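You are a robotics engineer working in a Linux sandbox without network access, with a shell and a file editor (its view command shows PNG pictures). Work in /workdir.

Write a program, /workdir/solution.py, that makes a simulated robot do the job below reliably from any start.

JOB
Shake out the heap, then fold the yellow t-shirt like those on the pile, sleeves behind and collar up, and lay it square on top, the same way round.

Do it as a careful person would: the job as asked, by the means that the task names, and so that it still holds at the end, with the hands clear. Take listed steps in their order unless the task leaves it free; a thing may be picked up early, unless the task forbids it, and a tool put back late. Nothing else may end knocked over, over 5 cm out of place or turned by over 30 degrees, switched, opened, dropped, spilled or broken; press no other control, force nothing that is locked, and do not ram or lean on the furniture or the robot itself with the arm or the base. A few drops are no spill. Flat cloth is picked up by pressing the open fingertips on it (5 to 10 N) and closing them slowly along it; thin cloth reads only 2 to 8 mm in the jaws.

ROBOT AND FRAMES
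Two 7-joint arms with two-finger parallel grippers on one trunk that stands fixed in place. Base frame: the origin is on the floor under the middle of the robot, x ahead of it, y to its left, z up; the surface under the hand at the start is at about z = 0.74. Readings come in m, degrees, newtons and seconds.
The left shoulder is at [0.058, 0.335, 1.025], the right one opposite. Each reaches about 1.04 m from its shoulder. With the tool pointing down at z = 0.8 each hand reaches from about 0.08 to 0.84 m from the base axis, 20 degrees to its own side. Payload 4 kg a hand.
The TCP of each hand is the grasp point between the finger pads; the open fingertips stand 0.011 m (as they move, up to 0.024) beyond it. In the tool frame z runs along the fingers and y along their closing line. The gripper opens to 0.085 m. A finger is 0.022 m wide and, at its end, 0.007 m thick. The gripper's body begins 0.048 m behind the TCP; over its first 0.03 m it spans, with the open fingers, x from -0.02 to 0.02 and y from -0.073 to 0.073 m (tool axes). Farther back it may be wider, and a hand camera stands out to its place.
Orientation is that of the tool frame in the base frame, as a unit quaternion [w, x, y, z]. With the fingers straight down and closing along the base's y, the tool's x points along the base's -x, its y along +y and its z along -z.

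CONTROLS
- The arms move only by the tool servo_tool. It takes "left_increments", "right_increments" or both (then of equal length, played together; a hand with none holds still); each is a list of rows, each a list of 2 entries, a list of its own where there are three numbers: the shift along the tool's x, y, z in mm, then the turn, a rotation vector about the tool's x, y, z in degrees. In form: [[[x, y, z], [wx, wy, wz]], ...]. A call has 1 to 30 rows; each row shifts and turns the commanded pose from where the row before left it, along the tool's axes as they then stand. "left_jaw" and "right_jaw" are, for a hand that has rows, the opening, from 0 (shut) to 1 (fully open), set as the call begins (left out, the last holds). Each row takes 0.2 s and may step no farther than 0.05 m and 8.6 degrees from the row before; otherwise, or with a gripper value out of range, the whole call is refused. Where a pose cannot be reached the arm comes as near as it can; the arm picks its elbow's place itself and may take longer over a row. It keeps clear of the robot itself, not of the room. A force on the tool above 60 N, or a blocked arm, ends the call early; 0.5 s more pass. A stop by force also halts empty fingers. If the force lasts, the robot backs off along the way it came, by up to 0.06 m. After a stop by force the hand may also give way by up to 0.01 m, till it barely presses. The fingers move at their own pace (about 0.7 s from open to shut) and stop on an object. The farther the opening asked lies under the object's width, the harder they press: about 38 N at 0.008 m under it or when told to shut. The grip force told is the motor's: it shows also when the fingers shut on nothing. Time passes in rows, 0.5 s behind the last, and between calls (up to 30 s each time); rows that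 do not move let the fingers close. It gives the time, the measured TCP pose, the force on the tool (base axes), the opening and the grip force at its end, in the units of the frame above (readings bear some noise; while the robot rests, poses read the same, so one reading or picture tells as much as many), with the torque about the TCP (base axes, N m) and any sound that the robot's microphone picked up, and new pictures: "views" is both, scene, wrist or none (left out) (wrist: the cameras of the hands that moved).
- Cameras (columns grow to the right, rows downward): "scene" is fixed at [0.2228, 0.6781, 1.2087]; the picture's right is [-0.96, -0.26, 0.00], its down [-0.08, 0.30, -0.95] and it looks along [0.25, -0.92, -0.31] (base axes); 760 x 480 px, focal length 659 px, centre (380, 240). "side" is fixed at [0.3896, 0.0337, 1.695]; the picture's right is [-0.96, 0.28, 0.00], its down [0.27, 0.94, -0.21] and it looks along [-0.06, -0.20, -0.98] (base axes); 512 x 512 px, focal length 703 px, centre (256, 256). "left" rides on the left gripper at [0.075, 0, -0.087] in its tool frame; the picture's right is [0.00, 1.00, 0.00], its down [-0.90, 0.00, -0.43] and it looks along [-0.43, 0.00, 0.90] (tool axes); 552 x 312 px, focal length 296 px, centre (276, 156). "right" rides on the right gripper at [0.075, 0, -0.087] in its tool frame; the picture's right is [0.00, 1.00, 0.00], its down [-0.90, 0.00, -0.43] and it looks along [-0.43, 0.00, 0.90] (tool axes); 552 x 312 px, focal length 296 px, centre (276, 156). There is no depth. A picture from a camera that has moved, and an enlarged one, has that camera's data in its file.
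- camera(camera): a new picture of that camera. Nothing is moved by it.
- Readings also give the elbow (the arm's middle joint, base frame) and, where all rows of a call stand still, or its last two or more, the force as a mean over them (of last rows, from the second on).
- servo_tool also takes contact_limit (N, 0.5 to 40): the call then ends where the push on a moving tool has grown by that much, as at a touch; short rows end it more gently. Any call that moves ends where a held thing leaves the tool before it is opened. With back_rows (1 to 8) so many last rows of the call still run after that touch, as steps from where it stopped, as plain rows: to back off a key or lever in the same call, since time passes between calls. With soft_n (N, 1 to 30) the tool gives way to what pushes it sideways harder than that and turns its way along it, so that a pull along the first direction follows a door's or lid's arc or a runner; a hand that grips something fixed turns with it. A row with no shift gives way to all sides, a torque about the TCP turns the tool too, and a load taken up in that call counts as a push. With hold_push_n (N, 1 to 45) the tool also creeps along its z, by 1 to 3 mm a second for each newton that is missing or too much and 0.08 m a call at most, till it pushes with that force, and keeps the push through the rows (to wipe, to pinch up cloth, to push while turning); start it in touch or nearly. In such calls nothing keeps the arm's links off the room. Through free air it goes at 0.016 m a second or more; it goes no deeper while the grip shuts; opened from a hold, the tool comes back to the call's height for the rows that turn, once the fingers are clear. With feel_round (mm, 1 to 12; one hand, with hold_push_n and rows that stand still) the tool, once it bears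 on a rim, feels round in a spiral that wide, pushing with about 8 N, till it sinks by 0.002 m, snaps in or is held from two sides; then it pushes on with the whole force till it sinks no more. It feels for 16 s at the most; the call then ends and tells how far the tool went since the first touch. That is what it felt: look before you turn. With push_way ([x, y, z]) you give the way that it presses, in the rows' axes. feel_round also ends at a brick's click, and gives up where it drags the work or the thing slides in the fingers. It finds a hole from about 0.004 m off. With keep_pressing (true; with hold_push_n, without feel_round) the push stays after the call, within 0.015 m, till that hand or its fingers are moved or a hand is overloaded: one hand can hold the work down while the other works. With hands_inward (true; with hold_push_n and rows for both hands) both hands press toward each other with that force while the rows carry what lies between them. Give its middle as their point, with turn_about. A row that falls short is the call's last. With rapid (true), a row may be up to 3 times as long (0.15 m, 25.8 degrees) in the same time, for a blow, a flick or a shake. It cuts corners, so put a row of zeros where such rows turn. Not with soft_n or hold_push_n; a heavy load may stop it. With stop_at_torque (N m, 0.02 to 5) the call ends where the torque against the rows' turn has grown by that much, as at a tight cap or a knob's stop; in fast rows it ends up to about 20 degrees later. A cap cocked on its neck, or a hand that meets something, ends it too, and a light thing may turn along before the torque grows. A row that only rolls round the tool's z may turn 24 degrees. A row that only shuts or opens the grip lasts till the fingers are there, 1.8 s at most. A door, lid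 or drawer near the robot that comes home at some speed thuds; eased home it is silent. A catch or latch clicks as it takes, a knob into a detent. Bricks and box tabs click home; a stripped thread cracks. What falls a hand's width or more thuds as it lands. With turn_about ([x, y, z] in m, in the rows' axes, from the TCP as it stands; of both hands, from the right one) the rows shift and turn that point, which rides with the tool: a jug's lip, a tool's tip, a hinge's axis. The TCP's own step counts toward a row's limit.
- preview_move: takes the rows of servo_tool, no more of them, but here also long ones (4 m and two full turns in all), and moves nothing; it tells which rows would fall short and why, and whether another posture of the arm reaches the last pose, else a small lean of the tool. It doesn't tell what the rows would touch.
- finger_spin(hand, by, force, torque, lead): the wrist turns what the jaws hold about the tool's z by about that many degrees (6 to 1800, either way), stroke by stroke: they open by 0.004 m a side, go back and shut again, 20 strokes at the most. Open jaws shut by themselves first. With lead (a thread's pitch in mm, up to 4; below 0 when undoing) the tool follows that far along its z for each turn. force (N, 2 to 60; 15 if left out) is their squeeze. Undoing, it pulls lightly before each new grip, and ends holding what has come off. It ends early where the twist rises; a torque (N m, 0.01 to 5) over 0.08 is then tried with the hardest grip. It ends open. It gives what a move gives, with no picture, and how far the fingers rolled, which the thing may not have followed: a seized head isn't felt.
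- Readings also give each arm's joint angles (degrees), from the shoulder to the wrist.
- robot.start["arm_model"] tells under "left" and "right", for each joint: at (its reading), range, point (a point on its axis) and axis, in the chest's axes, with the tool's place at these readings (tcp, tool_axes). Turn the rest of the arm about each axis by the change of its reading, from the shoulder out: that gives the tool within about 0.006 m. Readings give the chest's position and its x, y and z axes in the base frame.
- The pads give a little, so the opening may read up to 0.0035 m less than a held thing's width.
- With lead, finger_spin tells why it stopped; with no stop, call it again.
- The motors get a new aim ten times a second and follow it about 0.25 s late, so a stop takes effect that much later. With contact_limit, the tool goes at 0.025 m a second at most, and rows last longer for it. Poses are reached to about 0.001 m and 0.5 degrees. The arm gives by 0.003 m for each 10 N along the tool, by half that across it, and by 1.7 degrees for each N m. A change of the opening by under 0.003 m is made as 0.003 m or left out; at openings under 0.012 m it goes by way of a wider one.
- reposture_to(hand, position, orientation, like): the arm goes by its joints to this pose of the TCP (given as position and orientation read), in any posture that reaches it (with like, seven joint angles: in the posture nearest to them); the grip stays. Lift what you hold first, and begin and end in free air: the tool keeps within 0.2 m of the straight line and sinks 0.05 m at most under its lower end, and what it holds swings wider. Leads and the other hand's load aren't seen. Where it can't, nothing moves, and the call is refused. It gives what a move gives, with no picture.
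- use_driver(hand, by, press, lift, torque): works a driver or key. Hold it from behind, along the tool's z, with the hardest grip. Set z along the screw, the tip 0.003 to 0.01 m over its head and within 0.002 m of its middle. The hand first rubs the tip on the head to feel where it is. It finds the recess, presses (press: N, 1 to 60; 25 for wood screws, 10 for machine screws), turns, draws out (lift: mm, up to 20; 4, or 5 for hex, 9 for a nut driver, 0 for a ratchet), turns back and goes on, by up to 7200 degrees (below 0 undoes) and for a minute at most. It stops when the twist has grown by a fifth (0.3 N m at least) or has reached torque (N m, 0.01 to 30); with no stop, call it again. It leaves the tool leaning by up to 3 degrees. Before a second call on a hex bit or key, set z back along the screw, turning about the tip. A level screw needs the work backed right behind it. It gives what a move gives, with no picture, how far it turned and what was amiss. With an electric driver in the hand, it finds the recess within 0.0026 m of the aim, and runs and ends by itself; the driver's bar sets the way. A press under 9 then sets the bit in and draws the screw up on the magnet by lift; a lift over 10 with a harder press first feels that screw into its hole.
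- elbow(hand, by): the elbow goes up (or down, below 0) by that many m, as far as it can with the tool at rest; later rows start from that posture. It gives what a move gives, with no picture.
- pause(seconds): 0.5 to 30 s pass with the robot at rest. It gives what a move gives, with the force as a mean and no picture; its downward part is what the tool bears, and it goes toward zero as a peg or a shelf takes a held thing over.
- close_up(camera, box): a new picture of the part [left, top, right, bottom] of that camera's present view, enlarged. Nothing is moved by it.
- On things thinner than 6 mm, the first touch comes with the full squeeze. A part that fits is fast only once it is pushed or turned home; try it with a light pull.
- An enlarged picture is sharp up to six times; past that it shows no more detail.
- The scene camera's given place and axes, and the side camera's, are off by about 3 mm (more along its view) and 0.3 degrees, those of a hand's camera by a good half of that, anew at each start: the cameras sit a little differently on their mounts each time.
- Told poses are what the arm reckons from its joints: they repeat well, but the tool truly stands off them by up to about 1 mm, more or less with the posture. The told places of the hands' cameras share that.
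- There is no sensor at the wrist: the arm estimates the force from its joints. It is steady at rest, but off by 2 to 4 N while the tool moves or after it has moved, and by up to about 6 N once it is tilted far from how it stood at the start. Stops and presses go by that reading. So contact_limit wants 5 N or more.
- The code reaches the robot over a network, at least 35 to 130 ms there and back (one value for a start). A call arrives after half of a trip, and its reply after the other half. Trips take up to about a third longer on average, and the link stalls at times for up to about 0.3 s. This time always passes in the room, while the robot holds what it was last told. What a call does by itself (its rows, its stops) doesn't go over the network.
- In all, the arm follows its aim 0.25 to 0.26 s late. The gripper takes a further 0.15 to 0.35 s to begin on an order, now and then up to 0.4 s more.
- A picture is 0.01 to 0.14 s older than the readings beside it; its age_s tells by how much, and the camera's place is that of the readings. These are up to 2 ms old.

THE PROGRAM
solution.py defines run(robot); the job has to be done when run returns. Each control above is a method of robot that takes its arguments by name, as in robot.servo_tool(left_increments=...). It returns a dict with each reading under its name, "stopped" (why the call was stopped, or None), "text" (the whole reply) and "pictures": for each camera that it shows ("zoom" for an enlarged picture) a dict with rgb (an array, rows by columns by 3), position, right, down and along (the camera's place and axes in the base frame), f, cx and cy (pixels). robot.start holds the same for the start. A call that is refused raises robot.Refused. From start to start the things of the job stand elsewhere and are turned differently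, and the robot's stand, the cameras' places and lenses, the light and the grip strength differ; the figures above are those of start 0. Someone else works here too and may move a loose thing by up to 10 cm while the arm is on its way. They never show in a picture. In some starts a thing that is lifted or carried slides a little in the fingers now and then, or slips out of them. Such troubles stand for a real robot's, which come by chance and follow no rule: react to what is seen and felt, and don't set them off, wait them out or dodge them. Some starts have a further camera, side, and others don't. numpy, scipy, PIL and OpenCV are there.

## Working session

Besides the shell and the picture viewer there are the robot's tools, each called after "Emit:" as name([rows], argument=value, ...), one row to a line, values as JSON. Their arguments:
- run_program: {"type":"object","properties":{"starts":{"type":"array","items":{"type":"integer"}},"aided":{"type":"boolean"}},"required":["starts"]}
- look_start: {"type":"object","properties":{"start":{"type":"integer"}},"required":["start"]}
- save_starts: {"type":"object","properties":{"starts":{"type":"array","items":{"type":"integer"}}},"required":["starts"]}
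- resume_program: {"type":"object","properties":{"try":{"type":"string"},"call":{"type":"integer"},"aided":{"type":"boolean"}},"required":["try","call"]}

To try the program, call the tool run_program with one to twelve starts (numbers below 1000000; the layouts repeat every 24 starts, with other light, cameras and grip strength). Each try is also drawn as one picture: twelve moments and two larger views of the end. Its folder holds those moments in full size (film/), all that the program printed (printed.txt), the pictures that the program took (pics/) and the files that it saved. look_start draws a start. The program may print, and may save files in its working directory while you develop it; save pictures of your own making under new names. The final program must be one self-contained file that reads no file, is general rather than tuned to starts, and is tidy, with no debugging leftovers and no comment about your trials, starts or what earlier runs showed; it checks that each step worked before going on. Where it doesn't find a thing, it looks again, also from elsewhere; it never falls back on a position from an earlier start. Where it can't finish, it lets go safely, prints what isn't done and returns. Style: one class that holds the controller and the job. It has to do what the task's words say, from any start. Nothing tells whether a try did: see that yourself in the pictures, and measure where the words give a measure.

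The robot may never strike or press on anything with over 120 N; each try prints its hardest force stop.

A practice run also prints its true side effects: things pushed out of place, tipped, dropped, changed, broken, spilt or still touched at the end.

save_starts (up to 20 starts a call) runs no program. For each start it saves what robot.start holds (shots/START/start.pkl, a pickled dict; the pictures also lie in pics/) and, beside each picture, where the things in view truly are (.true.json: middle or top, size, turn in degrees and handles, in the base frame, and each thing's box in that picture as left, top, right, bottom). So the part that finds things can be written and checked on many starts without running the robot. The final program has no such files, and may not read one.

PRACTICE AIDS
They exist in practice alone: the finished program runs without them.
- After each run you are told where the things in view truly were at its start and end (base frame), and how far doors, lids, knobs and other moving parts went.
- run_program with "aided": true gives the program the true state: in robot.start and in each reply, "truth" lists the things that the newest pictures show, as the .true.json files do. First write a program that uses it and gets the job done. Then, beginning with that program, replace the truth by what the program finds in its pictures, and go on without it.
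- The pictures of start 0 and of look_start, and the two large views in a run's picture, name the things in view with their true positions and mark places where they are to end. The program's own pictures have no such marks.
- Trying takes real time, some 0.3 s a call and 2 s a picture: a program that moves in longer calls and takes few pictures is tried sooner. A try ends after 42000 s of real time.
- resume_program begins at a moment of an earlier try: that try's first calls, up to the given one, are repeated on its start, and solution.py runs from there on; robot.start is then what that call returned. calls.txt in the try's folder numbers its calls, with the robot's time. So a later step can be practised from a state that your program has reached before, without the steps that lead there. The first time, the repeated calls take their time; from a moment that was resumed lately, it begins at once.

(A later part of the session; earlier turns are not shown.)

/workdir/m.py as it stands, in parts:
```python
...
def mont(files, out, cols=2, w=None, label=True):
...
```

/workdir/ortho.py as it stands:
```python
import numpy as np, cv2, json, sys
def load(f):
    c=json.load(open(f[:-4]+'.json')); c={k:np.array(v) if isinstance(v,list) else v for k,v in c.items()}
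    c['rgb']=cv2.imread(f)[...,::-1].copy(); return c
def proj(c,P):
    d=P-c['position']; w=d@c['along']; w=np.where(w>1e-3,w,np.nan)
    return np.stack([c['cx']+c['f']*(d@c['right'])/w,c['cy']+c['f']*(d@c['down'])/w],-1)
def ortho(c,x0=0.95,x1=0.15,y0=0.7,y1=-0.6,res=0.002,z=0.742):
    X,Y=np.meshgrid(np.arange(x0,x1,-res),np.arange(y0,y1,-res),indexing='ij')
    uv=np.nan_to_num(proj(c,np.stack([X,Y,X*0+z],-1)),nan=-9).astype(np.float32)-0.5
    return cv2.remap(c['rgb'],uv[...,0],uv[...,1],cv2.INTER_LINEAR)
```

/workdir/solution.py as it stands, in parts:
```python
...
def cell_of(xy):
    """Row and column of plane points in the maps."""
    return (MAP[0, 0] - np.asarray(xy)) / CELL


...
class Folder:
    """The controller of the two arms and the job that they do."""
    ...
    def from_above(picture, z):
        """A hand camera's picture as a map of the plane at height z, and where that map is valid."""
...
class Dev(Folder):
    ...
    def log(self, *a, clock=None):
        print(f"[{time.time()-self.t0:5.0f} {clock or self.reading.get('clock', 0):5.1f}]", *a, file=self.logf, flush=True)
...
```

```bash
cd /workdir && cat src/c_vision.py src/d_job.py src/z_dev.py src/y_run.py
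```

```text
    # ------------------------------------------------------------------ seeing

    @staticmethod
    def from_above(picture, z):
        """A hand camera's picture as a map of the plane at height z, and where that map is valid."""
        offset = np.dstack([MAP, np.full(MAP_X.shape, z)]) - picture["position"]
        depth = np.maximum(offset @ picture["along"], 1e-3)
        u, v = offset @ picture["right"] / depth, offset @ picture["down"] / depth
        column, row = picture["cx"] + picture["f"] * u - 0.5, picture["cy"] + picture["f"] * v - 0.5
        rows, columns = picture["rgb"].shape[:2]
        seen = (column >= 0) & (column <= columns - 1) & (row >= 0) & (row <= rows - 1)
        seen &= ~((v > 0.135) & (abs(u) > 0.32) & (abs(u) < 0.48 + 1.45 * (v - 0.135)))
        image = cv2.remap(picture["rgb"], column.astype(np.float32), row.astype(np.float32), cv2.INTER_LINEAR)
        return image, seen

    def classify(self, picture, z=TABLE_Z + 0.004):
        """Maps of the wood, the yellow cloth and the blue and white of the print."""
        image, seen = self.from_above(picture, z)
        log = np.log(cv2.GaussianBlur(image.astype(np.float32), (0, 0), 0.7) + 2)
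        warm, yellowness, light = log[..., 0] - log[..., 1], log[..., 1] - log[..., 2], log[..., 1]
        cloth = seen & (yellowness > 0.6) & (light > np.log(30))
        if area(cloth) < 0.002:
            raise Setback("no cloth in view")
        around = seen & morph(cloth, cv2.MORPH_DILATE, 0.08) & ~morph(cloth, cv2.MORPH_DILATE, 0.02) & (yellowness > 0.08)
        wood_warm, wood_yellowness, wood_light = (np.median(channel[around]) for channel in (warm, yellowness, light))
        warm, yellowness, light = warm - wood_warm, yellowness - wood_yellowness, light - wood_light
        maps = {
            "yellow": (yellowness > 0.55 * np.median(yellowness[cloth])) & (light > -1.3),
            "blue": (warm < -0.3) & (yellowness < 0),
            "white": (light > 0.42) & (warm < -0.04) & (yellowness < 0.2),
            "wood": (abs(warm) < 0.085) & (yellowness > -0.12) & (yellowness < 0.25),
        }
        return {"seen": seen, "image": image, "light": light, **{name: mask & seen for name, mask in maps.items()}}

    def look_pose(self, hand, y):
        """From here the hand camera sees the table's whole depth."""
        y = np.clip(y, SHOULDER[hand][1] - 0.22, SHOULDER[hand][1] + 0.22)
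        return np.array([max(self.near + 0.1, 0.33), y, 1.34]), 180.0 * SIDE[hand], (29, 0)

    def survey(self):
        """Find the table, the pile and the free room beside it."""
        for hand in HANDS:
            self.reposture(hand, [0.42, 0.28 * SIDE[hand], 1.33], (35, 0))
        self.stand(HANDS, 1, dict.fromkeys(HANDS, 1.0), views="wrist")
        views = [self.classify(self.reading["pictures"][hand]) for hand in HANDS]
        self.find_table(views)
        pictures = [self.reading["pictures"][hand] for hand in HANDS]
        self.measure_pile(pictures[1])

    def find_table(self, views):
        seen = views[0]["seen"] | views[1]["seen"]
        yellow = views[0]["yellow"] | views[1]["yellow"]
        top = views[0]["wood"] | views[1]["wood"] | yellow
        known = seen & (top | ~morph(yellow, cv2.MORPH_DILATE, 0.06))
        row, column = np.median(np.argwhere(morph(yellow, cv2.MORPH_OPEN, 0.01)), axis=0).astype(int)

        def extent(window, axis, middle):
            share = (top & window).sum(axis) / np.maximum((known & window).sum(axis), 1)
            gaps = np.flatnonzero(ndimage.median_filter(share, 5) < 0.5)
            return gaps[gaps < middle].max(initial=0), gaps[gaps > middle].min(initial=len(share) - 1)

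        far, near = extent(abs(MAP_Y - MAP_Y[row, column]) < 0.4, 1, row)
        self.far, self.near = MAP_X[far, 0], MAP_X[near, 0]
        left, right = extent((MAP_X > self.near + 0.02) & (MAP_X < self.near + 0.28), 0, column)
        self.left_end, self.right_end = MAP_Y[0, left], MAP_Y[0, right]
        self.on_table = (MAP_X > self.near) & (MAP_X < self.far) & (MAP_Y > self.right_end) & (MAP_Y < self.left_end)

    def find_sun(self, picture, z):
        """The round white spot of the print on the pile, as a point of the plane at height z."""
        view = self.classify(picture, z)
        board = ~view["wood"] & ~view["yellow"] & ~view["white"] & view["seen"] & (view["light"] < 0.1)
        best, best_score = None, 0.15
        for spot in blobs(morph(view["white"] & self.on_table, cv2.MORPH_OPEN, 0.008), 0.0008):
            middle = MAP[spot].mean(0)
            distance = np.linalg.norm(MAP - middle, axis=-1)
            radius = np.sqrt(area(spot) / np.pi)
            roundness = spot[distance < radius].mean()
            cloth = (view["yellow"] | view["blue"])[(distance > radius + 0.008) & (distance < 0.06)].mean()
            score = roundness ** 4 * cloth ** 2 * min(4 * board[(distance > 0.1) & (distance < 0.14)].mean(), 1)
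            if score > best_score:
                best, best_score = middle, score
        if best is None:
            raise Setback("the pile is not in view")
        return best, view

    def measure_pile(self, overview):
        """Look straight down on the pile for its place, turn, size and height."""
        z = TABLE_Z + 0.05
        rough, _ = self.find_sun(overview, z)
        self.travel({RIGHT: [(np.array([rough[0] - 0.1, rough[1], 1.13]), -180.0, (18, 0))]}, 0.1, {RIGHT: 1.0})
        self.stand([RIGHT], 1, views="wrist")
        picture = self.reading["pictures"][RIGHT]
        sun, _ = self.find_sun(picture, z)
        slopes = [(point - shot["position"][:2]) / (z - shot["position"][2]) for point, shot in ((rough, overview), (sun, picture))]
        parallax = slopes[0] - slopes[1]
        if np.linalg.norm(parallax) > 0.15:
            z += (sun - rough) @ parallax / (parallax @ parallax)
        sun, view = self.find_sun(picture, z)
        around = np.linalg.norm(MAP - sun, axis=-1)
        up = unit(sun - MAP[morph(view["blue"], cv2.MORPH_OPEN, 0.008) & (around < 0.07)].mean(0))
        view = self.classify(picture, z - 0.01)
        print_parts = (view["blue"] & (abs((MAP - sun) @ across(up)) < 0.07) & (around < 0.1) & (view["light"] > -0.3)) | (around < 0.04)
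        shirt = ndimage.binary_fill_holes(morph(view["yellow"] | print_parts, cv2.MORPH_CLOSE, 0.004))
        shirt = blobs(morph(shirt & (around < 0.19), cv2.MORPH_OPEN, 0.02), 0.01)[0]
        self.pile = {**self.fit_rectangle(shirt, up), "top": z}
        reach = abs(self.pile["up"][1]) * self.pile["length"] / 2 + abs(self.pile["up"][0]) * self.pile["width"] / 2
        self.free_from = self.pile["middle"][1] + reach + 0.025
        return view, shirt

    @staticmethod
    def fit_rectangle(mask, up):
        """The rectangle that the outline of a folded shirt follows; up is roughly the way to its collar."""
        points, middle = outline(mask), MAP[mask].mean(0)
        for _ in range(4):
            along, aside = (points - middle) @ up, (points - middle) @ across(up)
            flanks = [(abs(along) < 0.06) & (aside * sign > 0) for sign in (1, -1)]
            ends = [(abs(aside) < 0.065) & (along * sign > 0) for sign in (1, -1)]
            slants = [np.polyfit(along[side], aside[side], 1)[0] for side in flanks]
            slants.append(-np.polyfit(aside[ends[1]], along[ends[1]], 1)[0])
            left, right = (np.median(aside[side]) for side in flanks)
            top, bottom = np.percentile(along[ends[0]], 80), np.median(along[ends[1]])
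            middle = middle + up * (top + bottom) / 2 + across(up) * (left + right) / 2
            up = unit(up + across(up) * np.mean(slants))
        return {"middle": middle, "up": up, "length": top - bottom, "width": left - right}

    def pile_zone(self, margin):
        offset = MAP - self.pile["middle"]
        return ((abs(offset @ self.pile["up"]) < self.pile["length"] / 2 + margin)
                & (abs(offset @ across(self.pile["up"])) < self.pile["width"] / 2 + margin))

    def work_middle(self):
        """The sideways middle of the room in which the shirt is spread."""
        low, high = self.free_from + 0.29, self.left_end - 0.29
        return float(np.clip(0.0, low, high)) if low < high else (low + high) / 2

    def look(self, y=None):
        """See the shirt from above, with the other hand out of the way."""
        y = self.work_middle() if y is None else y
        hand, other = (LEFT, RIGHT) if y > 0 else (RIGHT, LEFT)
        aside = np.array([0.4, SIDE[other] * max(0.3, 0.42 + SIDE[other] * y), 1.1])
        self.travel({hand: [self.look_pose(hand, y)], other: [(aside, 180.0 * SIDE[other])]}, 0.12, dict.fromkeys(HANDS, 1.0))
        self.stand([hand], 1, views="wrist")
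        self.eye = hand
        return self.find_shirt(self.reading["pictures"][hand])

    def find_shirt(self, picture):
        view = self.classify(picture)
        camera, top = picture["position"], self.pile["top"]
        shift = (self.pile["middle"] - camera[:2]) * (top - TABLE_Z) / (camera[2] - top)
        pile = self.pile_zone(0.024)
        pile |= ndimage.shift(self.pile_zone(0.016), -shift / CELL, order=0)
        room = morph(self.on_table, cv2.MORPH_DILATE, 0.02) & ~pile
        yellow = morph(view["yellow"] & room, cv2.MORPH_OPEN, 0.002)
        inner = morph(self.on_table, cv2.MORPH_ERODE, 0.006) & ~morph(pile, cv2.MORPH_DILATE, 0.016)
        printed = morph((view["blue"] | view["white"]) & inner, cv2.MORPH_OPEN, 0.004) & morph(yellow, cv2.MORPH_CLOSE, 0.07)
        parts = blobs(ndimage.binary_fill_holes(morph(yellow | printed, cv2.MORPH_CLOSE, 0.004)), 0.008)
        if not parts:
            raise Setback("the shirt is not in view")
        view["shirt"] = parts[0]
        view["blue"] &= parts[0]
        view["white"] &= parts[0]
        return view

    @staticmethod
    def tip(mask, way, depth=0.035):
        """Where to pinch the part of a mask that reaches farthest along a direction."""
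        end = mask & (MAP @ way > (MAP[mask] @ way).max() - depth)
        return MAP[max(blobs(end, 0), key=lambda part: (MAP[part] @ way).max())].mean(0)

    # ------------------------------------------------------------------ shaking out

    def nearest_hand(self, point, favoured):
        """The favoured hand, unless it would have to lean to reach the point."""
        return min(HANDS, key=lambda hand: self.lean(hand, above(point, 0)) - 0.05 * (hand == favoured))

    def trail(self, point, way):
        """Lift the shirt by one point, shake it and lay it out in a line. Returns the line's direction, held end first."""
        middle = self.work_middle()
        hand = self.nearest_hand(point, LEFT if middle > 0 else RIGHT)
        if middle > 0.35:
            hand = LEFT
        self.pinch({hand: (point, self.yaw_for(hand, across(way)))})
        x = self.near + 0.22
        start, end = np.array([x, middle - 0.27 * SIDE[hand]]), np.array([x, middle + 0.26 * SIDE[hand]])
        self.carry({hand: [(above(point, 0.2), None), (above(start, 0.55), None)]}, 0.07)
        self.shake()
        self.carry({hand: [(above(end - [0, 0.04 * SIDE[hand]], 0.05), None), (above(end, 0.012), None)]}, 0.06)
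        self.let_go()
        return unit(start - end)

    def spread(self, grips, least, most):
        """Lift the shirt by two points, draw it taut, shake it and lay it down toward the robot."""
        self.pinch({hand: (point, self.yaw_for(hand, closing)) for hand, (point, closing) in grips.items()})
        middle = self.work_middle()
        far, near = self.far - 0.12, self.near + 0.06
        self.carry({hand: [(above(grips[hand][0], 0.2), None), (above([far, middle + SIDE[hand] * least / 2], 0.43), 180.0 * SIDE[hand] + 90 * np.sign(self.yaw[hand] - 180.0 * SIDE[hand]))]
                    for hand in HANDS}, 0.07)
        span = self.stretch(most)
        self.note("span", span)
        self.carry({hand: [(above([far, middle + SIDE[hand] * span / 2], 0.43), None)] for hand in HANDS})
        self.shake()
        self.robot.camera(camera="scene")
        self.carry({hand: [(above([near + 0.05, middle + SIDE[hand] * span / 2], 0.04), None),
                           (above([near, middle + SIDE[hand] * span / 2], 0.012), None)] for hand in HANDS}, 0.06)
        ends = {hand: self.aim[hand][0][:2] for hand in HANDS}
        self.let_go()
        return ends

    def shake_out(self):
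        view = self.look(self.pile["middle"][1] + 0.3)
        shirt = view["shirt"]
        rim = outline(shirt & ~self.pile_zone(0.07))
        way = unit(max(rim - MAP[shirt].mean(0), key=np.linalg.norm))
        point = self.tip(shirt & ~self.pile_zone(0.07), way, 0.03)
        self.show("heap", view, shirt, [point])
        way = self.trail(point, way)
        view = self.look()
        point = self.tip(view["shirt"], way)
        self.show("trail1", view, view["shirt"], [point])
        self.keep("trail1")
        way = self.trail(point, way)
        view = self.look()
        ends = {hand: self.tip(view["shirt"], np.array([0, SIDE[hand]])) for hand in HANDS}
        self.show("trail2", view, view["shirt"], ends.values())
        self.keep("trail2")
        length = np.linalg.norm(ends[LEFT] - ends[RIGHT])
        self.note("length", length)
        ends = self.spread({hand: (ends[hand], np.array([1.0, 0])) for hand in HANDS}, length - 0.03, length + 0.08)
        view = self.look()
        shirt = view["shirt"]
        tail = self.tip(shirt, np.array([1.0, 0]))
        self.show("spread1", view, shirt, [tail])
        self.keep("spread1")
        keep = max(HANDS, key=lambda hand: np.linalg.norm(ends[hand] - tail))
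        other = LEFT if keep == RIGHT else RIGHT
        kept = self.tip(shirt & (np.linalg.norm(MAP - ends[keep], axis=-1) < 0.08), np.array([0, SIDE[keep]]))
        self.spread({keep: (kept, np.array([1.0, 0])), other: (tail, np.array([0, 1.0]))}, 0.36, 0.56)
        view = self.look()
        self.show("spread2", view, view["shirt"])
        self.keep("spread2")

    def work(self):
        self.survey()
        self.note(self.near, self.far, self.right_end, self.left_end, self.pile, heading(self.pile["up"]), self.free_from, self.work_middle(), self.truths.get("folded yellow t-shirt"))
        self.shake_out()


import time, pickle, json
class Dev(Folder):
    def __init__(self, robot):
        self.t0 = time.time(); self.k = 0; self.truths = {}
        self.logf = open("log.txt", "w")
        self.reading = robot.start
        outer = self
        class Spy:
            start = robot.start; Refused = robot.Refused; n = 0
            def __getattr__(s, name):
                def call(**kw):
                    r = getattr(robot, name)(**kw); s.n += 1
                    for t in r.get("truth") or []: outer.truths[t["name"]] = t
                    odd = {k: v for k, v in r.items() if not k.startswith(("left_", "right_", "chest", "left joints", "right joints")) and k not in ("text", "clock", "pictures", "truth") and v is not None and "times" not in k}
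                    if "clock" in r:
                        f = lambda v, n=3: " ".join(f"{x:.{n}f}" for x in v)
                        outer.log(f"#{s.n} {name} rows={len(kw.get('left_increments') or kw.get('right_increments') or [])}", {k: v for k, v in kw.items() if "incr" not in k and k not in ("position", "orientation", "like")}, *[f"| {h[0]} {f(r[h+'_position'],4)} F {f(r[h+'_contact_force'],1)} w {r[h+'_width']*1000:.1f}" for h in HANDS if h + "_increments" in kw], odd or "", clock=r["clock"])
                    return r
                return call
        super().__init__(Spy())
    def log(self, *a, clock=None):
        print(f"[{time.time()-self.t0:5.0f} {clock or self.reading.get('clock', 0):5.1f}]", *a, file=self.logf, flush=True)
    def note(self, *a):
        self.log("NOTE", *[np.round(x, 3) if isinstance(x, (np.ndarray, float)) else x for x in a])
    def keep(self, name, **things):
        self.k += 1
        state = {k: v for k, v in vars(self).items() if k not in ("robot", "logf", "reading", "on_table", "aim", "t0")}
        pickle.dump(dict(state=state, call=self.robot.n, **things), open(f"k{self.k:02d}_{name}.pkl", "wb"))
    def show(self, name, view, mask=None, points=(), lines=()):
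        self.k += 1
        img = cv2.resize(view["image"][..., ::-1], None, fx=2, fy=2, interpolation=cv2.INTER_CUBIC)
        px = lambda p: tuple((cell_of(p[:2])[::-1] * 2 + 0.5).round().astype(int).tolist())
        cv2.imwrite(f"r{self.k:02d}_{name}.png", self.crop(img))
        if mask is not None:
            cs, _ = cv2.findContours(mask.astype(np.uint8), cv2.RETR_LIST, cv2.CHAIN_APPROX_NONE)
            cv2.drawContours(img, [c * 2 for c in cs], -1, (255, 0, 255), 1)
        for l in lines: cv2.polylines(img, [np.array([px(p) for p in l])], True, (0, 255, 0), 1)
        for p in points: cv2.circle(img, px(p), 6, (0, 0, 255), 2)
        t = self.truths.get("yellow t-shirt")
        if t:
            for p, s in zip(t["own_corners"] + [t["neck"]], "HhSsN"): cv2.putText(img, s, px(np.array(p) + [-0.006, 0.006, 0]), 0, 0.6, (255, 255, 0), 2)
            self.log("TRUTH", name, {k: v for k, v in t.items() if k not in ("name", "corners")})
        cv2.imwrite(f"s{self.k:02d}_{name}.png", self.crop(img))
    def crop(self, img):
        r0, c0 = (cell_of([self.far + 0.02, self.left_end + 0.02]) * 2).astype(int).clip(0)
        r1, c1 = (cell_of([self.near - 0.02, getattr(self, "crop_y", self.left_end - 0.78)]) * 2).astype(int)
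        return img[r0:r1, c0:c1]

def run(robot):
    d = Dev(robot)
    try:
        d.work()
    except Exception:
        import traceback
        d.log(traceback.format_exc()); print(traceback.format_exc()[-300:])
```

```bash
cd /workdir && for s in 0 14 23 5; do echo == $s; tail -n 14 runs/008_start$s/log.txt | cut -c1-330 | grep -v -e '^  ' -e Traceback; done; ls runs/008_start4 runs/008_start4/pics
```

```text
== 0
<run_path>.Setback: a move with the cloth was cut short

== 14
<run_path>.Setback: a move with the cloth was cut short

== 23
<run_path>.Setback: a move with the cloth was cut short

== 5
<run_path>.Setback: the cloth is not in the fingers

runs/008_start4:
calls.txt
film
film.png
k03_trail1.pkl
k05_trail2.pkl
k07_spread1.pkl
k09_spread2.pkl
log.txt
pics
printed.txt
r01_heap.png
r02_trail1.png
r04_trail2.png
r06_spread1.png
r08_spread2.png
s01_heap.png
s02_trail1.png
s04_trail2.png
s06_spread1.png
s08_spread2.png
solution.py

runs/008_start4/pics:
000_left.json
000_left.png
000_right.json
000_right.png
000_scene.json
000_scene.png
000_side.json
000_side.png
005_left.json
005_left.png
005_right.json
005_right.png
007_right.json
007_right.png
010_left.json
010_left.png
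025_left.json
025_left.png
040_left.json
040_left.png
052_scene.json
052_scene.png
058_left.json
058_left.png
070_scene.json
070_scene.png
076_left.json
076_left.png
```

```bash
cd /workdir && cat m.py && python3 m.py 4 380 runs/008_start4/s*.png runs/008_start20/s*.png | tail -1; ls runs/008_start4/s*.png runs/008_start20/s*.png
```

```text
import sys, cv2, numpy as np, glob
def mont(files, out, cols=2, w=None, label=True):
    ims=[cv2.imread(f) if isinstance(f,str) else f for f in files]
    if w: ims=[cv2.resize(i,(w,int(w*i.shape[0]/i.shape[1])),interpolation=cv2.INTER_AREA if w<i.shape[1] else cv2.INTER_CUBIC) for i in ims]
    H=max(i.shape[0] for i in ims); W=max(i.shape[1] for i in ims)
    ims=[np.pad(i,((0,H-i.shape[0]),(0,W-i.shape[1]),(0,0))) for i in ims]
    if label:
        for i,f in zip(ims,files):
            if isinstance(f,str):
                p=f.split('/'); cv2.putText(i,(p[1]+' ' if len(p)>2 else '')+p[-1][:-4],(4,14),0,0.45,(255,255,0),1)
    while len(ims)%cols: ims.append(np.zeros_like(ims[0]))
    cv2.imwrite(out,np.vstack([np.hstack(ims[r:r+cols]) for r in range(0,len(ims),cols)]))
if __name__=='__main__':
    cv2.imwrite('v/m.png',np.zeros((8,8,3),np.uint8))
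    mont(sys.argv[3:],'v/m.png',int(sys.argv[1]),int(sys.argv[2]) or None)
runs/008_start20/s01_heap.png
runs/008_start20/s02_trail1.png
runs/008_start20/s04_trail2.png
runs/008_start20/s06_spread1.png
runs/008_start20/s08_spread2.png
runs/008_start4/s01_heap.png
runs/008_start4/s02_trail1.png
runs/008_start4/s04_trail2.png
runs/008_start4/s06_spread1.png
runs/008_start4/s08_spread2.png
```

View /workdir/v/m.png

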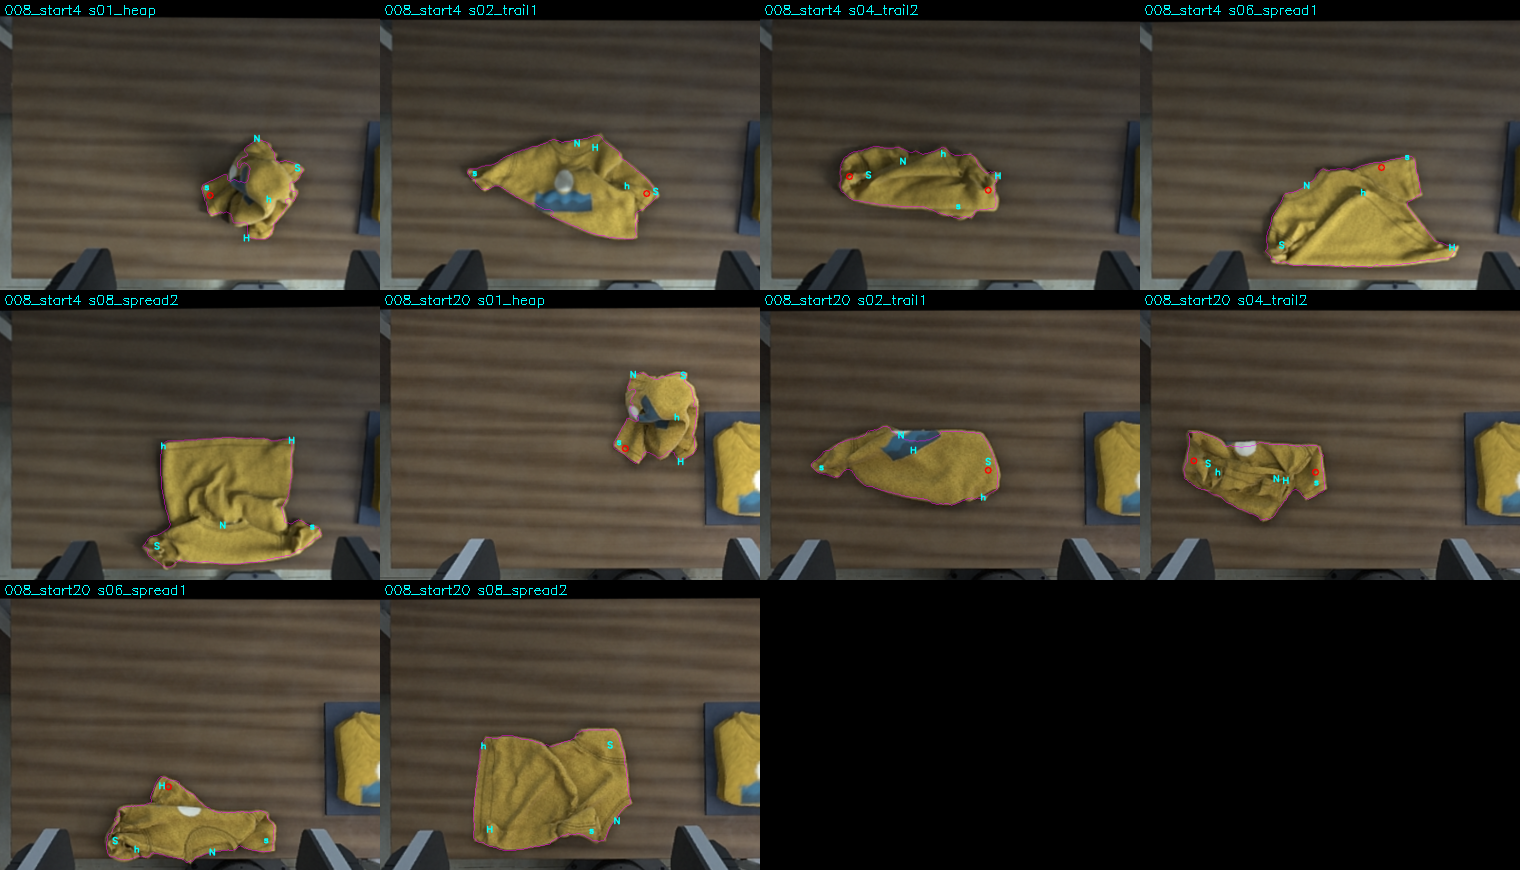

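```bash
cd /workdir && for s in 0 14 23 5; do echo == $s; grep -B4 -m1 Traceback runs/008_start$s/log.txt | cut -c1-520 ; done
```

```text
== 0
[  761  96.9] NOTE span 0.411
[  773  97.8] #36 servo_tool rows=1 {} | l 0.6691 0.3591 1.1902 F 0.8 -2.0 2.4 w 5.9 | r 0.6701 -0.0464 1.1872 F 1.4 0.8 -0.6 w 4.9 
[  804 100.1] #37 servo_tool rows=4 {'rapid': True} | l 0.6692 0.3590 1.1906 F 1.0 -0.6 1.0 w 5.9 | r 0.6694 -0.0465 1.1877 F 1.5 2.5 -1.2 w 4.9 
[  864 104.5] #39 servo_tool rows=10 {'rapid': True} | l 0.2848 0.3592 0.7792 F 0.1 -2.4 2.8 w 5.9 | r 0.2752 -0.0512 0.7724 F 1.0 2.4 0.8 w 4.9 {'left hand out of reach, approached as far as the arm can': 'row 10 (row 10: joint 4, 7 at its end (1 is at the shoulder); short by 0.011 m and 0.0 degrees)'}
[  864 104.5] Traceback (most recent call last):
== 14
[  558  80.7] #31 servo_tool rows=3 {} | l 0.6230 0.7421 0.7678 F -1.8 -1.8 8.2 w 50.4 | r 0.6306 0.4836 0.7742 F -1.2 0.3 3.2 w 50.9 
[  579  81.8] #32 servo_tool rows=3 {'hold_push_n': 7.0} | l 0.6226 0.7420 0.7679 F -1.6 -1.6 6.1 w 49.9 | r 0.6315 0.4853 0.7740 F -1.9 0.0 4.3 w 50.9 
[  708  86.2] #33 servo_tool rows=2 {'hold_push_n': 7.0, 'left_jaw': 0.0, 'right_jaw': 0.0} | l 0.6229 0.7426 0.7710 F -0.7 0.9 6.8 w 8.9 | r 0.6355 0.4906 0.7691 F -4.0 -1.5 6.0 w 2.9 
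[  824  90.9] #34 servo_tool rows=9 {'rapid': True} | l 0.8460 0.5627 1.1889 F -0.4 -0.6 -1.7 w 8.4 | r 0.8383 0.3304 1.1791 F -0.2 1.9 -1.9 w 2.9 {'right hand out of reach, approached as far as the arm can': 'row 9 (row 9: joint 4 at its end (1 is at the shoulder); short by 0.013 m and 1.0 degrees)'}
[  824  90.9] Traceback (most recent call last):
== 23
[   35  26.0] #9 servo_tool rows=3 {} | l 0.5058 0.0426 0.7686 F 0.8 -2.4 1.1 w 50.5 
[   47  27.3] #10 servo_tool rows=3 {'hold_push_n': 7.0} | l 0.5056 0.0425 0.7640 F 0.2 -2.2 2.9 w 50.5 
[  131  33.1] #11 servo_tool rows=2 {'hold_push_n': 7.0, 'left_jaw': 0.0} | l 0.5064 0.0419 0.7664 F 0.7 -2.0 7.6 w 6.3 
[  172  35.8] #12 servo_tool rows=9 {'rapid': True} | l 0.4865 -0.1440 1.2505 F 0.8 -3.1 1.1 w 5.9 {'left hand out of reach, approached as far as the arm can': 'row 9 (row 9: the arm would meet the other arm; short by 0.07 m and 11.0 degrees)'}
[  172  35.8] Traceback (most recent call last):
== 5
[  826 105.5] #46 servo_tool rows=3 {'hold_push_n': 7.0} | l 0.4546 0.1708 0.7654 F -0.9 -0.2 4.8 w 50.4 | r 0.5737 -0.0581 0.7639 F 2.0 -1.7 2.2 w 50.4 
[  916 111.3] #47 servo_tool rows=2 {'hold_push_n': 7.0, 'left_jaw': 0.0, 'right_jaw': 0.0} | l 0.4547 0.1704 0.7680 F -1.7 -0.9 7.3 w 5.3 | r 0.5748 -0.0579 0.7667 F 2.5 -0.7 6.6 w 4.4 
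[  954 114.4] #48 servo_tool rows=10 {'rapid': True} | l 0.8147 0.1688 1.1907 F -1.7 -8.9 2.2 w 4.0 | r 0.8141 -0.1743 1.1914 F 1.3 9.1 -2.9 w 4.4 
[  968 115.5] #49 servo_tool rows=20 {'contact_limit': 5.0} | l 0.8171 0.1959 1.1909 F 0.2 -0.6 3.4 w 0.0 | r 0.8151 -0.2009 1.1921 F 2.1 2.4 -1.7 w 4.4 {'stopped': 'stopped in row 4 (left hand): the held thing left the tool; the commanded pose is now the measured one', 'stopped in row 4 (left hand)': 'the held thing left the tool; the commanded pose is now the measured one'}
[  968 115.5] Traceback (most recent call last):
```

```bash
cd /workdir && python3 m.py 3 520 runs/008_start{0,4,5,14,20}/s02_trail1.png runs/008_start5/s06*.png; cat st.py | head -30; cat kin.py; cat mock.py
```

```text
import pickle, numpy as np, cv2, glob
from ortho import *
ims=[]
for i in range(24):
    s=pickle.load(open(f'shots/{i}/start.pkl','rb'))
    out=None
    for c in ['scene','side','left','right']:
        o=ortho(s['pictures'][c],x0=1.05,x1=0.1,y0=1.0,y1=-0.9,res=0.006,z=0.74)
        if c in('left','right'):
            p=dict(s['pictures'][c]); m=np.ones_like(p['rgb']); m[195:,:185]=0; m[195:,370:]=0; p['rgb']=m
            o=o*ortho(p,x0=1.05,x1=0.1,y0=1.0,y1=-0.9,res=0.006,z=0.74)
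        out=o if out is None else np.where(o.sum(2,keepdims=True)>0,o,out)
    out=out[...,::-1].copy()
    for x in [0.2,0.4,0.6,0.8,1.0]:
        for y in np.arange(-0.8,1.01,0.2): cv2.circle(out,(int((1.0-y)/0.006),int((1.05-x)/0.006)),1,(0,0,255) if abs(y)<1e-3 else (255,255,255),-1)
    cv2.putText(out,str(i),(3,15),0,0.5,(0,255,255),1)
    ims.append(out)
cv2.imwrite('v/m.png',np.vstack([np.hstack(ims[r:r+4]) for r in range(0,24,4)]))
for i in range(0,24,2):
    s=pickle.load(open(f'shots/{i}/start.pkl','rb'))
    for c in ['left','right']:
        a=cv2.GaussianBlur(s['pictures'][c]['rgb'].astype(np.float32),(0,0),1)[:190]+2
        gb=np.log(a[...,1]/a[...,2]); rg=np.log(a[...,0]/a[...,1])
        y=gb>0.65; w=(gb>0.1)&(gb<0.55)&(rg>0.1)
        f=lambda v:np.round(np.percentile(v,[5,50,95]),2) if len(v) else None
        print(i,c[0],'Y',f(gb[y]),f(rg[y]),'W',f(gb[w]),f(rg[w]))
import numpy as np, pickle
from scipy.spatial.transform import Rotation as Rot
from scipy.optimize import least_squares
from base import tool
S=pickle.load(open('shots/0/start.pkl','rb')); M=S['arm_model']; CH=np.array(S['chest position'])
def rod(a,t):
    K=np.array([[0,-a[2],a[1]],[a[2],0,-a[0]],[-a[1],a[0],0]]); return np.eye(3)+np.sin(t)*K+(1-np.cos(t))*K@K
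def fk(h,q,pts=False):
    m=M[h]; R=np.eye(3); t=np.zeros(3); P=[]
    for i in range(7):
        a=np.array(m['axis'][i]); a/=np.linalg.norm(a); p=np.array(m['point'][i])
        P.append(R@p+t+CH)
        Ri=rod(a,np.radians(q[i]-m['at'][i])); t=t+R@(p-Ri@p); R=R@Ri
    out=(R@np.array(m['tcp'])+t+CH, R@np.array(m['tool_axes']).T)
    return out+(np.array(P),) if pts else out
def ik(h,p,R,q0=None):
    m=M[h]; q0=np.array(m['at'] if q0 is None else q0); lo,hi=np.array(m['range']).T
    Rm=R.as_matrix()
    def f(q):
        a,B=fk(h,q); return np.r_[(a-p)*100, (B-Rm).ravel()*20,(q-q0)*0.001]
    r=least_squares(f,np.clip(q0,lo+1,hi-1),bounds=(lo,hi))
    a,B=fk(h,r.x)
    return r.x,np.linalg.norm(a-p),np.degrees(Rot.from_matrix(B.T@Rm).magnitude())
if __name__=='__main__':
    for z in [0.76,0.9,1.0,1.1,1.2,1.3]:
        print('z',z)
        for y in [-0.3,-0.1,0.1,0.3,0.5]:
            row=[]
            for x in [0.25,0.35,0.45,0.55,0.65,0.75,0.85]:
                q,e,a=ik('left',np.array([x,y,z]),tool(90))
                row.append(f"{'ok ' if e<0.002 and a<0.5 else 'NO '}{q[5]:4.0f}/{q[6]:4.0f}")
            print(y,' | '.join(row))
"""kinematic smoke test: static picture of the table, no physics"""
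import sys, os, pickle, numpy as np, cv2
from scipy.spatial.transform import Rotation as Rot
from ortho import load, proj
import kin
class Mock:
    class Refused(Exception): pass
    def __init__(s, pics):
        s.start=pickle.load(open('/workdir/shots/0/start.pkl','rb')); s.pics=pics; s.clock=0
        s.pose={h:(np.array(s.start[h+'_position']),Rot.from_quat(np.roll(s.start[h+'_orientation'],-1))) for h in('left','right')}
        s.q={h:np.array(s.start[h+'_joint angles']) for h in s.pose}; s.w=dict(left=.085,right=.085); s.check=True
    def render(s,h):
        p,R=s.pose[h]; c=dict(position=p+R.apply([.075,0,-.087]),right=R.apply([0,1,0]),down=R.apply([-.902,0,-.431]),along=R.apply([-.431,0,.902]),f=296.,cx=276.,cy=156.)
        u,v=np.meshgrid(np.arange(552)+.5,np.arange(312)+.5); d=c['along']+((u-276)/296)[...,None]*c['right']+((v-156)/296)[...,None]*c['down']
        P=c['position']+d*((0.76-c['position'][2])/np.minimum(d[...,2],-1e-3))[...,None]
        out=np.full((312,552,3),120,np.uint8)
        for q in s.pics:
            uv=np.nan_to_num(proj(q,P),nan=-9).astype(np.float32); o=cv2.remap(q['rgb'],uv[...,0],uv[...,1],1,borderMode=cv2.BORDER_REPLICATE); ok=(uv[...,0]>0)&(uv[...,0]<552)&(uv[...,1]>0)&(uv[...,1]<230); out[ok]=o[ok]
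        c['rgb']=out; return c
    def reply(s,hs=()):
        r=dict(stopped=None,text='',clock=s.clock,pictures={h:s.render(h) for h in hs})
        for h,(p,R) in s.pose.items(): r.update({h+'_position':p.tolist(),h+'_orientation':np.roll(R.as_quat(),1).tolist(),h+'_width':s.w[h],h+'_contact_force':[0,0,0]})
        return r
    def servo_tool(s,**k):
        hs=[h for h in s.pose if h+'_increments' in k]; m=3 if k.get('rapid') else 1
        assert len({len(k[h+'_increments']) for h in hs})==1
        for h in hs:
            assert 1<=len(k[h+'_increments'])<=30
            p,R=s.pose[h]
            for d,w in k[h+'_increments']:
                assert np.linalg.norm(d)<=50*m and np.linalg.norm(w)<=8.6*m,(d,w)
                p=p+R.apply(np.array(d)/1000); R=R*Rot.from_rotvec(w,degrees=True)
                if s.check:
                    s.q[h],e,a=kin.ik(h,p,R,s.q[h])
                    if e>.003 or a>1: print('IK',h,p.round(3),round(e,3),round(a,1),s.q[h].round())
            s.pose[h]=(p,R)
            if h+'_jaw' in k: assert 0<=k[h+'_jaw']<=1; s.w[h]=max(.085*k[h+'_jaw'],.003)
        s.clock+=.2*len(k[hs[0]+'_increments'])+.6
        return s.reply(hs if k.get('views') else ())
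    def reposture_to(s,hand,position,orientation,like):
        s.pose[hand]=(np.array(position),Rot.from_quat(np.roll(orientation,-1))); s.q[hand]=kin.ik(hand,*s.pose[hand],like)[0]; return s.reply()
    def camera(s,camera): return dict(pictures={camera:s.render(camera if camera in s.pose else 'left')})
    def close_up(s,camera,box): return dict(pictures={'zoom':s.render(camera)})
    def pause(s,seconds): return s.reply()
if __name__=='__main__':
    m=Mock([load(f) for f in sys.argv[1:]])
    import solution
    os.makedirs('/tmp/mock',exist_ok=True); os.chdir('/tmp/mock'); solution.run(m); print('clock',m.clock)
```

View /workdir/v/m.png

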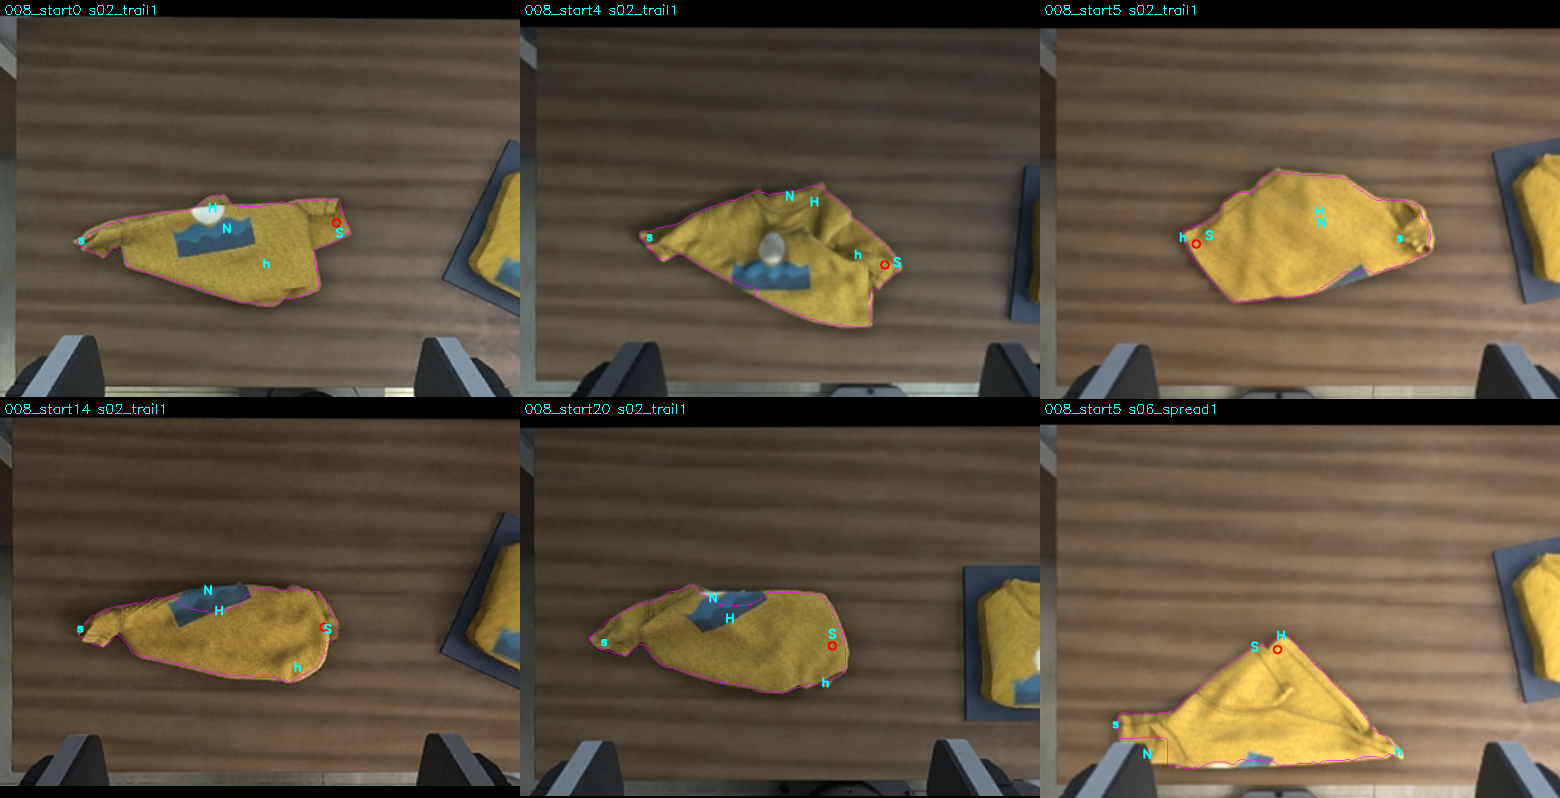

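```bash
cd /workdir && cat ortho.py | head -20; cat > t2.py <<'E'
import pickle, glob, json, numpy as np, cv2, re
from ortho import load
import solution as S
from m import mont
ims=[]
for s in [0,4,5,14,20,23]:
    d=f'runs/008_start{s}'
    f=S.Folder.__new__(S.Folder)
    p=load(d+'/pics/007_right.png')
    t=[t for t in json.load(open(glob.glob(f'shots/{s}/pics/*scene.true.json')[0])) if t['name'].startswith('folded')] if 0 else None
    img,seen=f.from_above(p,0.785)
    line=[l for l in open(d+'/log.txt') if 'NOTE' in l][0]
    c=np.array(eval(re.search(r"'middle': array\((\[.*?\])",line).group(1)))
    r,cc=S.cell_of(c).astype(int)
    ims.append(cv2.resize((img*seen[...,None])[r-85:r+85,cc-85:cc+85,::-1],None,fx=2,fy=2,interpolation=cv2.INTER_CUBIC))
    print(s,line[line.index("'length"):][:420])
mont(ims,'v/m.png',3)
E
python3 t2.py
```

```text
import numpy as np, cv2, json, sys
def load(f):
    c=json.load(open(f[:-4]+'.json')); c={k:np.array(v) if isinstance(v,list) else v for k,v in c.items()}
    c['rgb']=cv2.imread(f)[...,::-1].copy(); return c
def proj(c,P):
    d=P-c['position']; w=d@c['along']; w=np.where(w>1e-3,w,np.nan)
    return np.stack([c['cx']+c['f']*(d@c['right'])/w,c['cy']+c['f']*(d@c['down'])/w],-1)
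def ortho(c,x0=0.95,x1=0.15,y0=0.7,y1=-0.6,res=0.002,z=0.742):
    X,Y=np.meshgrid(np.arange(x0,x1,-res),np.arange(y0,y1,-res),indexing='ij')
    uv=np.nan_to_num(proj(c,np.stack([X,Y,X*0+z],-1)),nan=-9).astype(np.float32)-0.5
    return cv2.remap(c['rgb'],uv[...,0],uv[...,1],cv2.INTER_LINEAR)
0 'length': np.float64(0.1722790428961118), 'width': np.float64(0.16223270737605294), 'top': 0.79} -25.295 -0.136 0.154 {'name': 'folded yellow t-shirt', 'centre': [0.439, -0.27, 0.758], 'size': [0.18, 0.199, 0.02], 'yaw': -116.0, 'tilt': 0, 'foot_top_z': [0.745, 0.77]}

4 'length': np.float64(0.164890139796608), 'width': np.float64(0.16567041657922504), 'top': 0.79} -4.205 -0.154 0.136 {'name': 'folded yellow t-shirt', 'centre': [0.569, -0.263, 0.758], 'size': [0.18, 0.199, 0.02], 'yaw': -96.0, 'tilt': 0, 'foot_top_z': [0.745, 0.77]}

5 'length': np.float64(0.17540008624778358), 'width': np.float64(0.16621028793804682), 'top': np.float64(0.7865633174211278)} 13.39 -0.393 -0.004 {'name': 'folded yellow t-shirt', 'centre': [0.626, -0.51, 0.758], 'size': [0.18, 0.199, 0.02], 'yaw': -79.0, 'tilt': 0, 'foot_top_z': [0.745, 0.77]}

14 'length': np.float64(0.17272927870605137), 'width': np.float64(0.1601140630191149), 'top': np.float64(0.792328291607623)} -25.544 0.159 0.449 {'name': 'folded yellow t-shirt', 'centre': [0.659, 0.027, 0.758], 'size': [0.18, 0.199, 0.02], 'yaw': -116.0, 'tilt': 0, 'foot_top_z': [0.745, 0.77]}

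20 'length': np.float64(0.16730750728337812), 'width': np.float64(0.1631103950116098), 'top': np.float64(0.794169604464289)} 2.121 -0.084 0.206 {'name': 'folded yellow t-shirt', 'centre': [0.476, -0.187, 0.758], 'size': [0.18, 0.199, 0.02], 'yaw': -90.0, 'tilt': 0, 'foot_top_z': [0.745, 0.77]}

23 'length': np.float64(0.16731681663718923), 'width': np.float64(0.165411893201871), 'top': 0.79} 1.502 -0.201 0.089 {'name': 'folded yellow t-shirt', 'centre': [0.578, -0.306, 0.758], 'size': [0.18, 0.199, 0.02], 'yaw': -90.0, 'tilt': 0, 'foot_top_z': [0.745, 0.77]}
```

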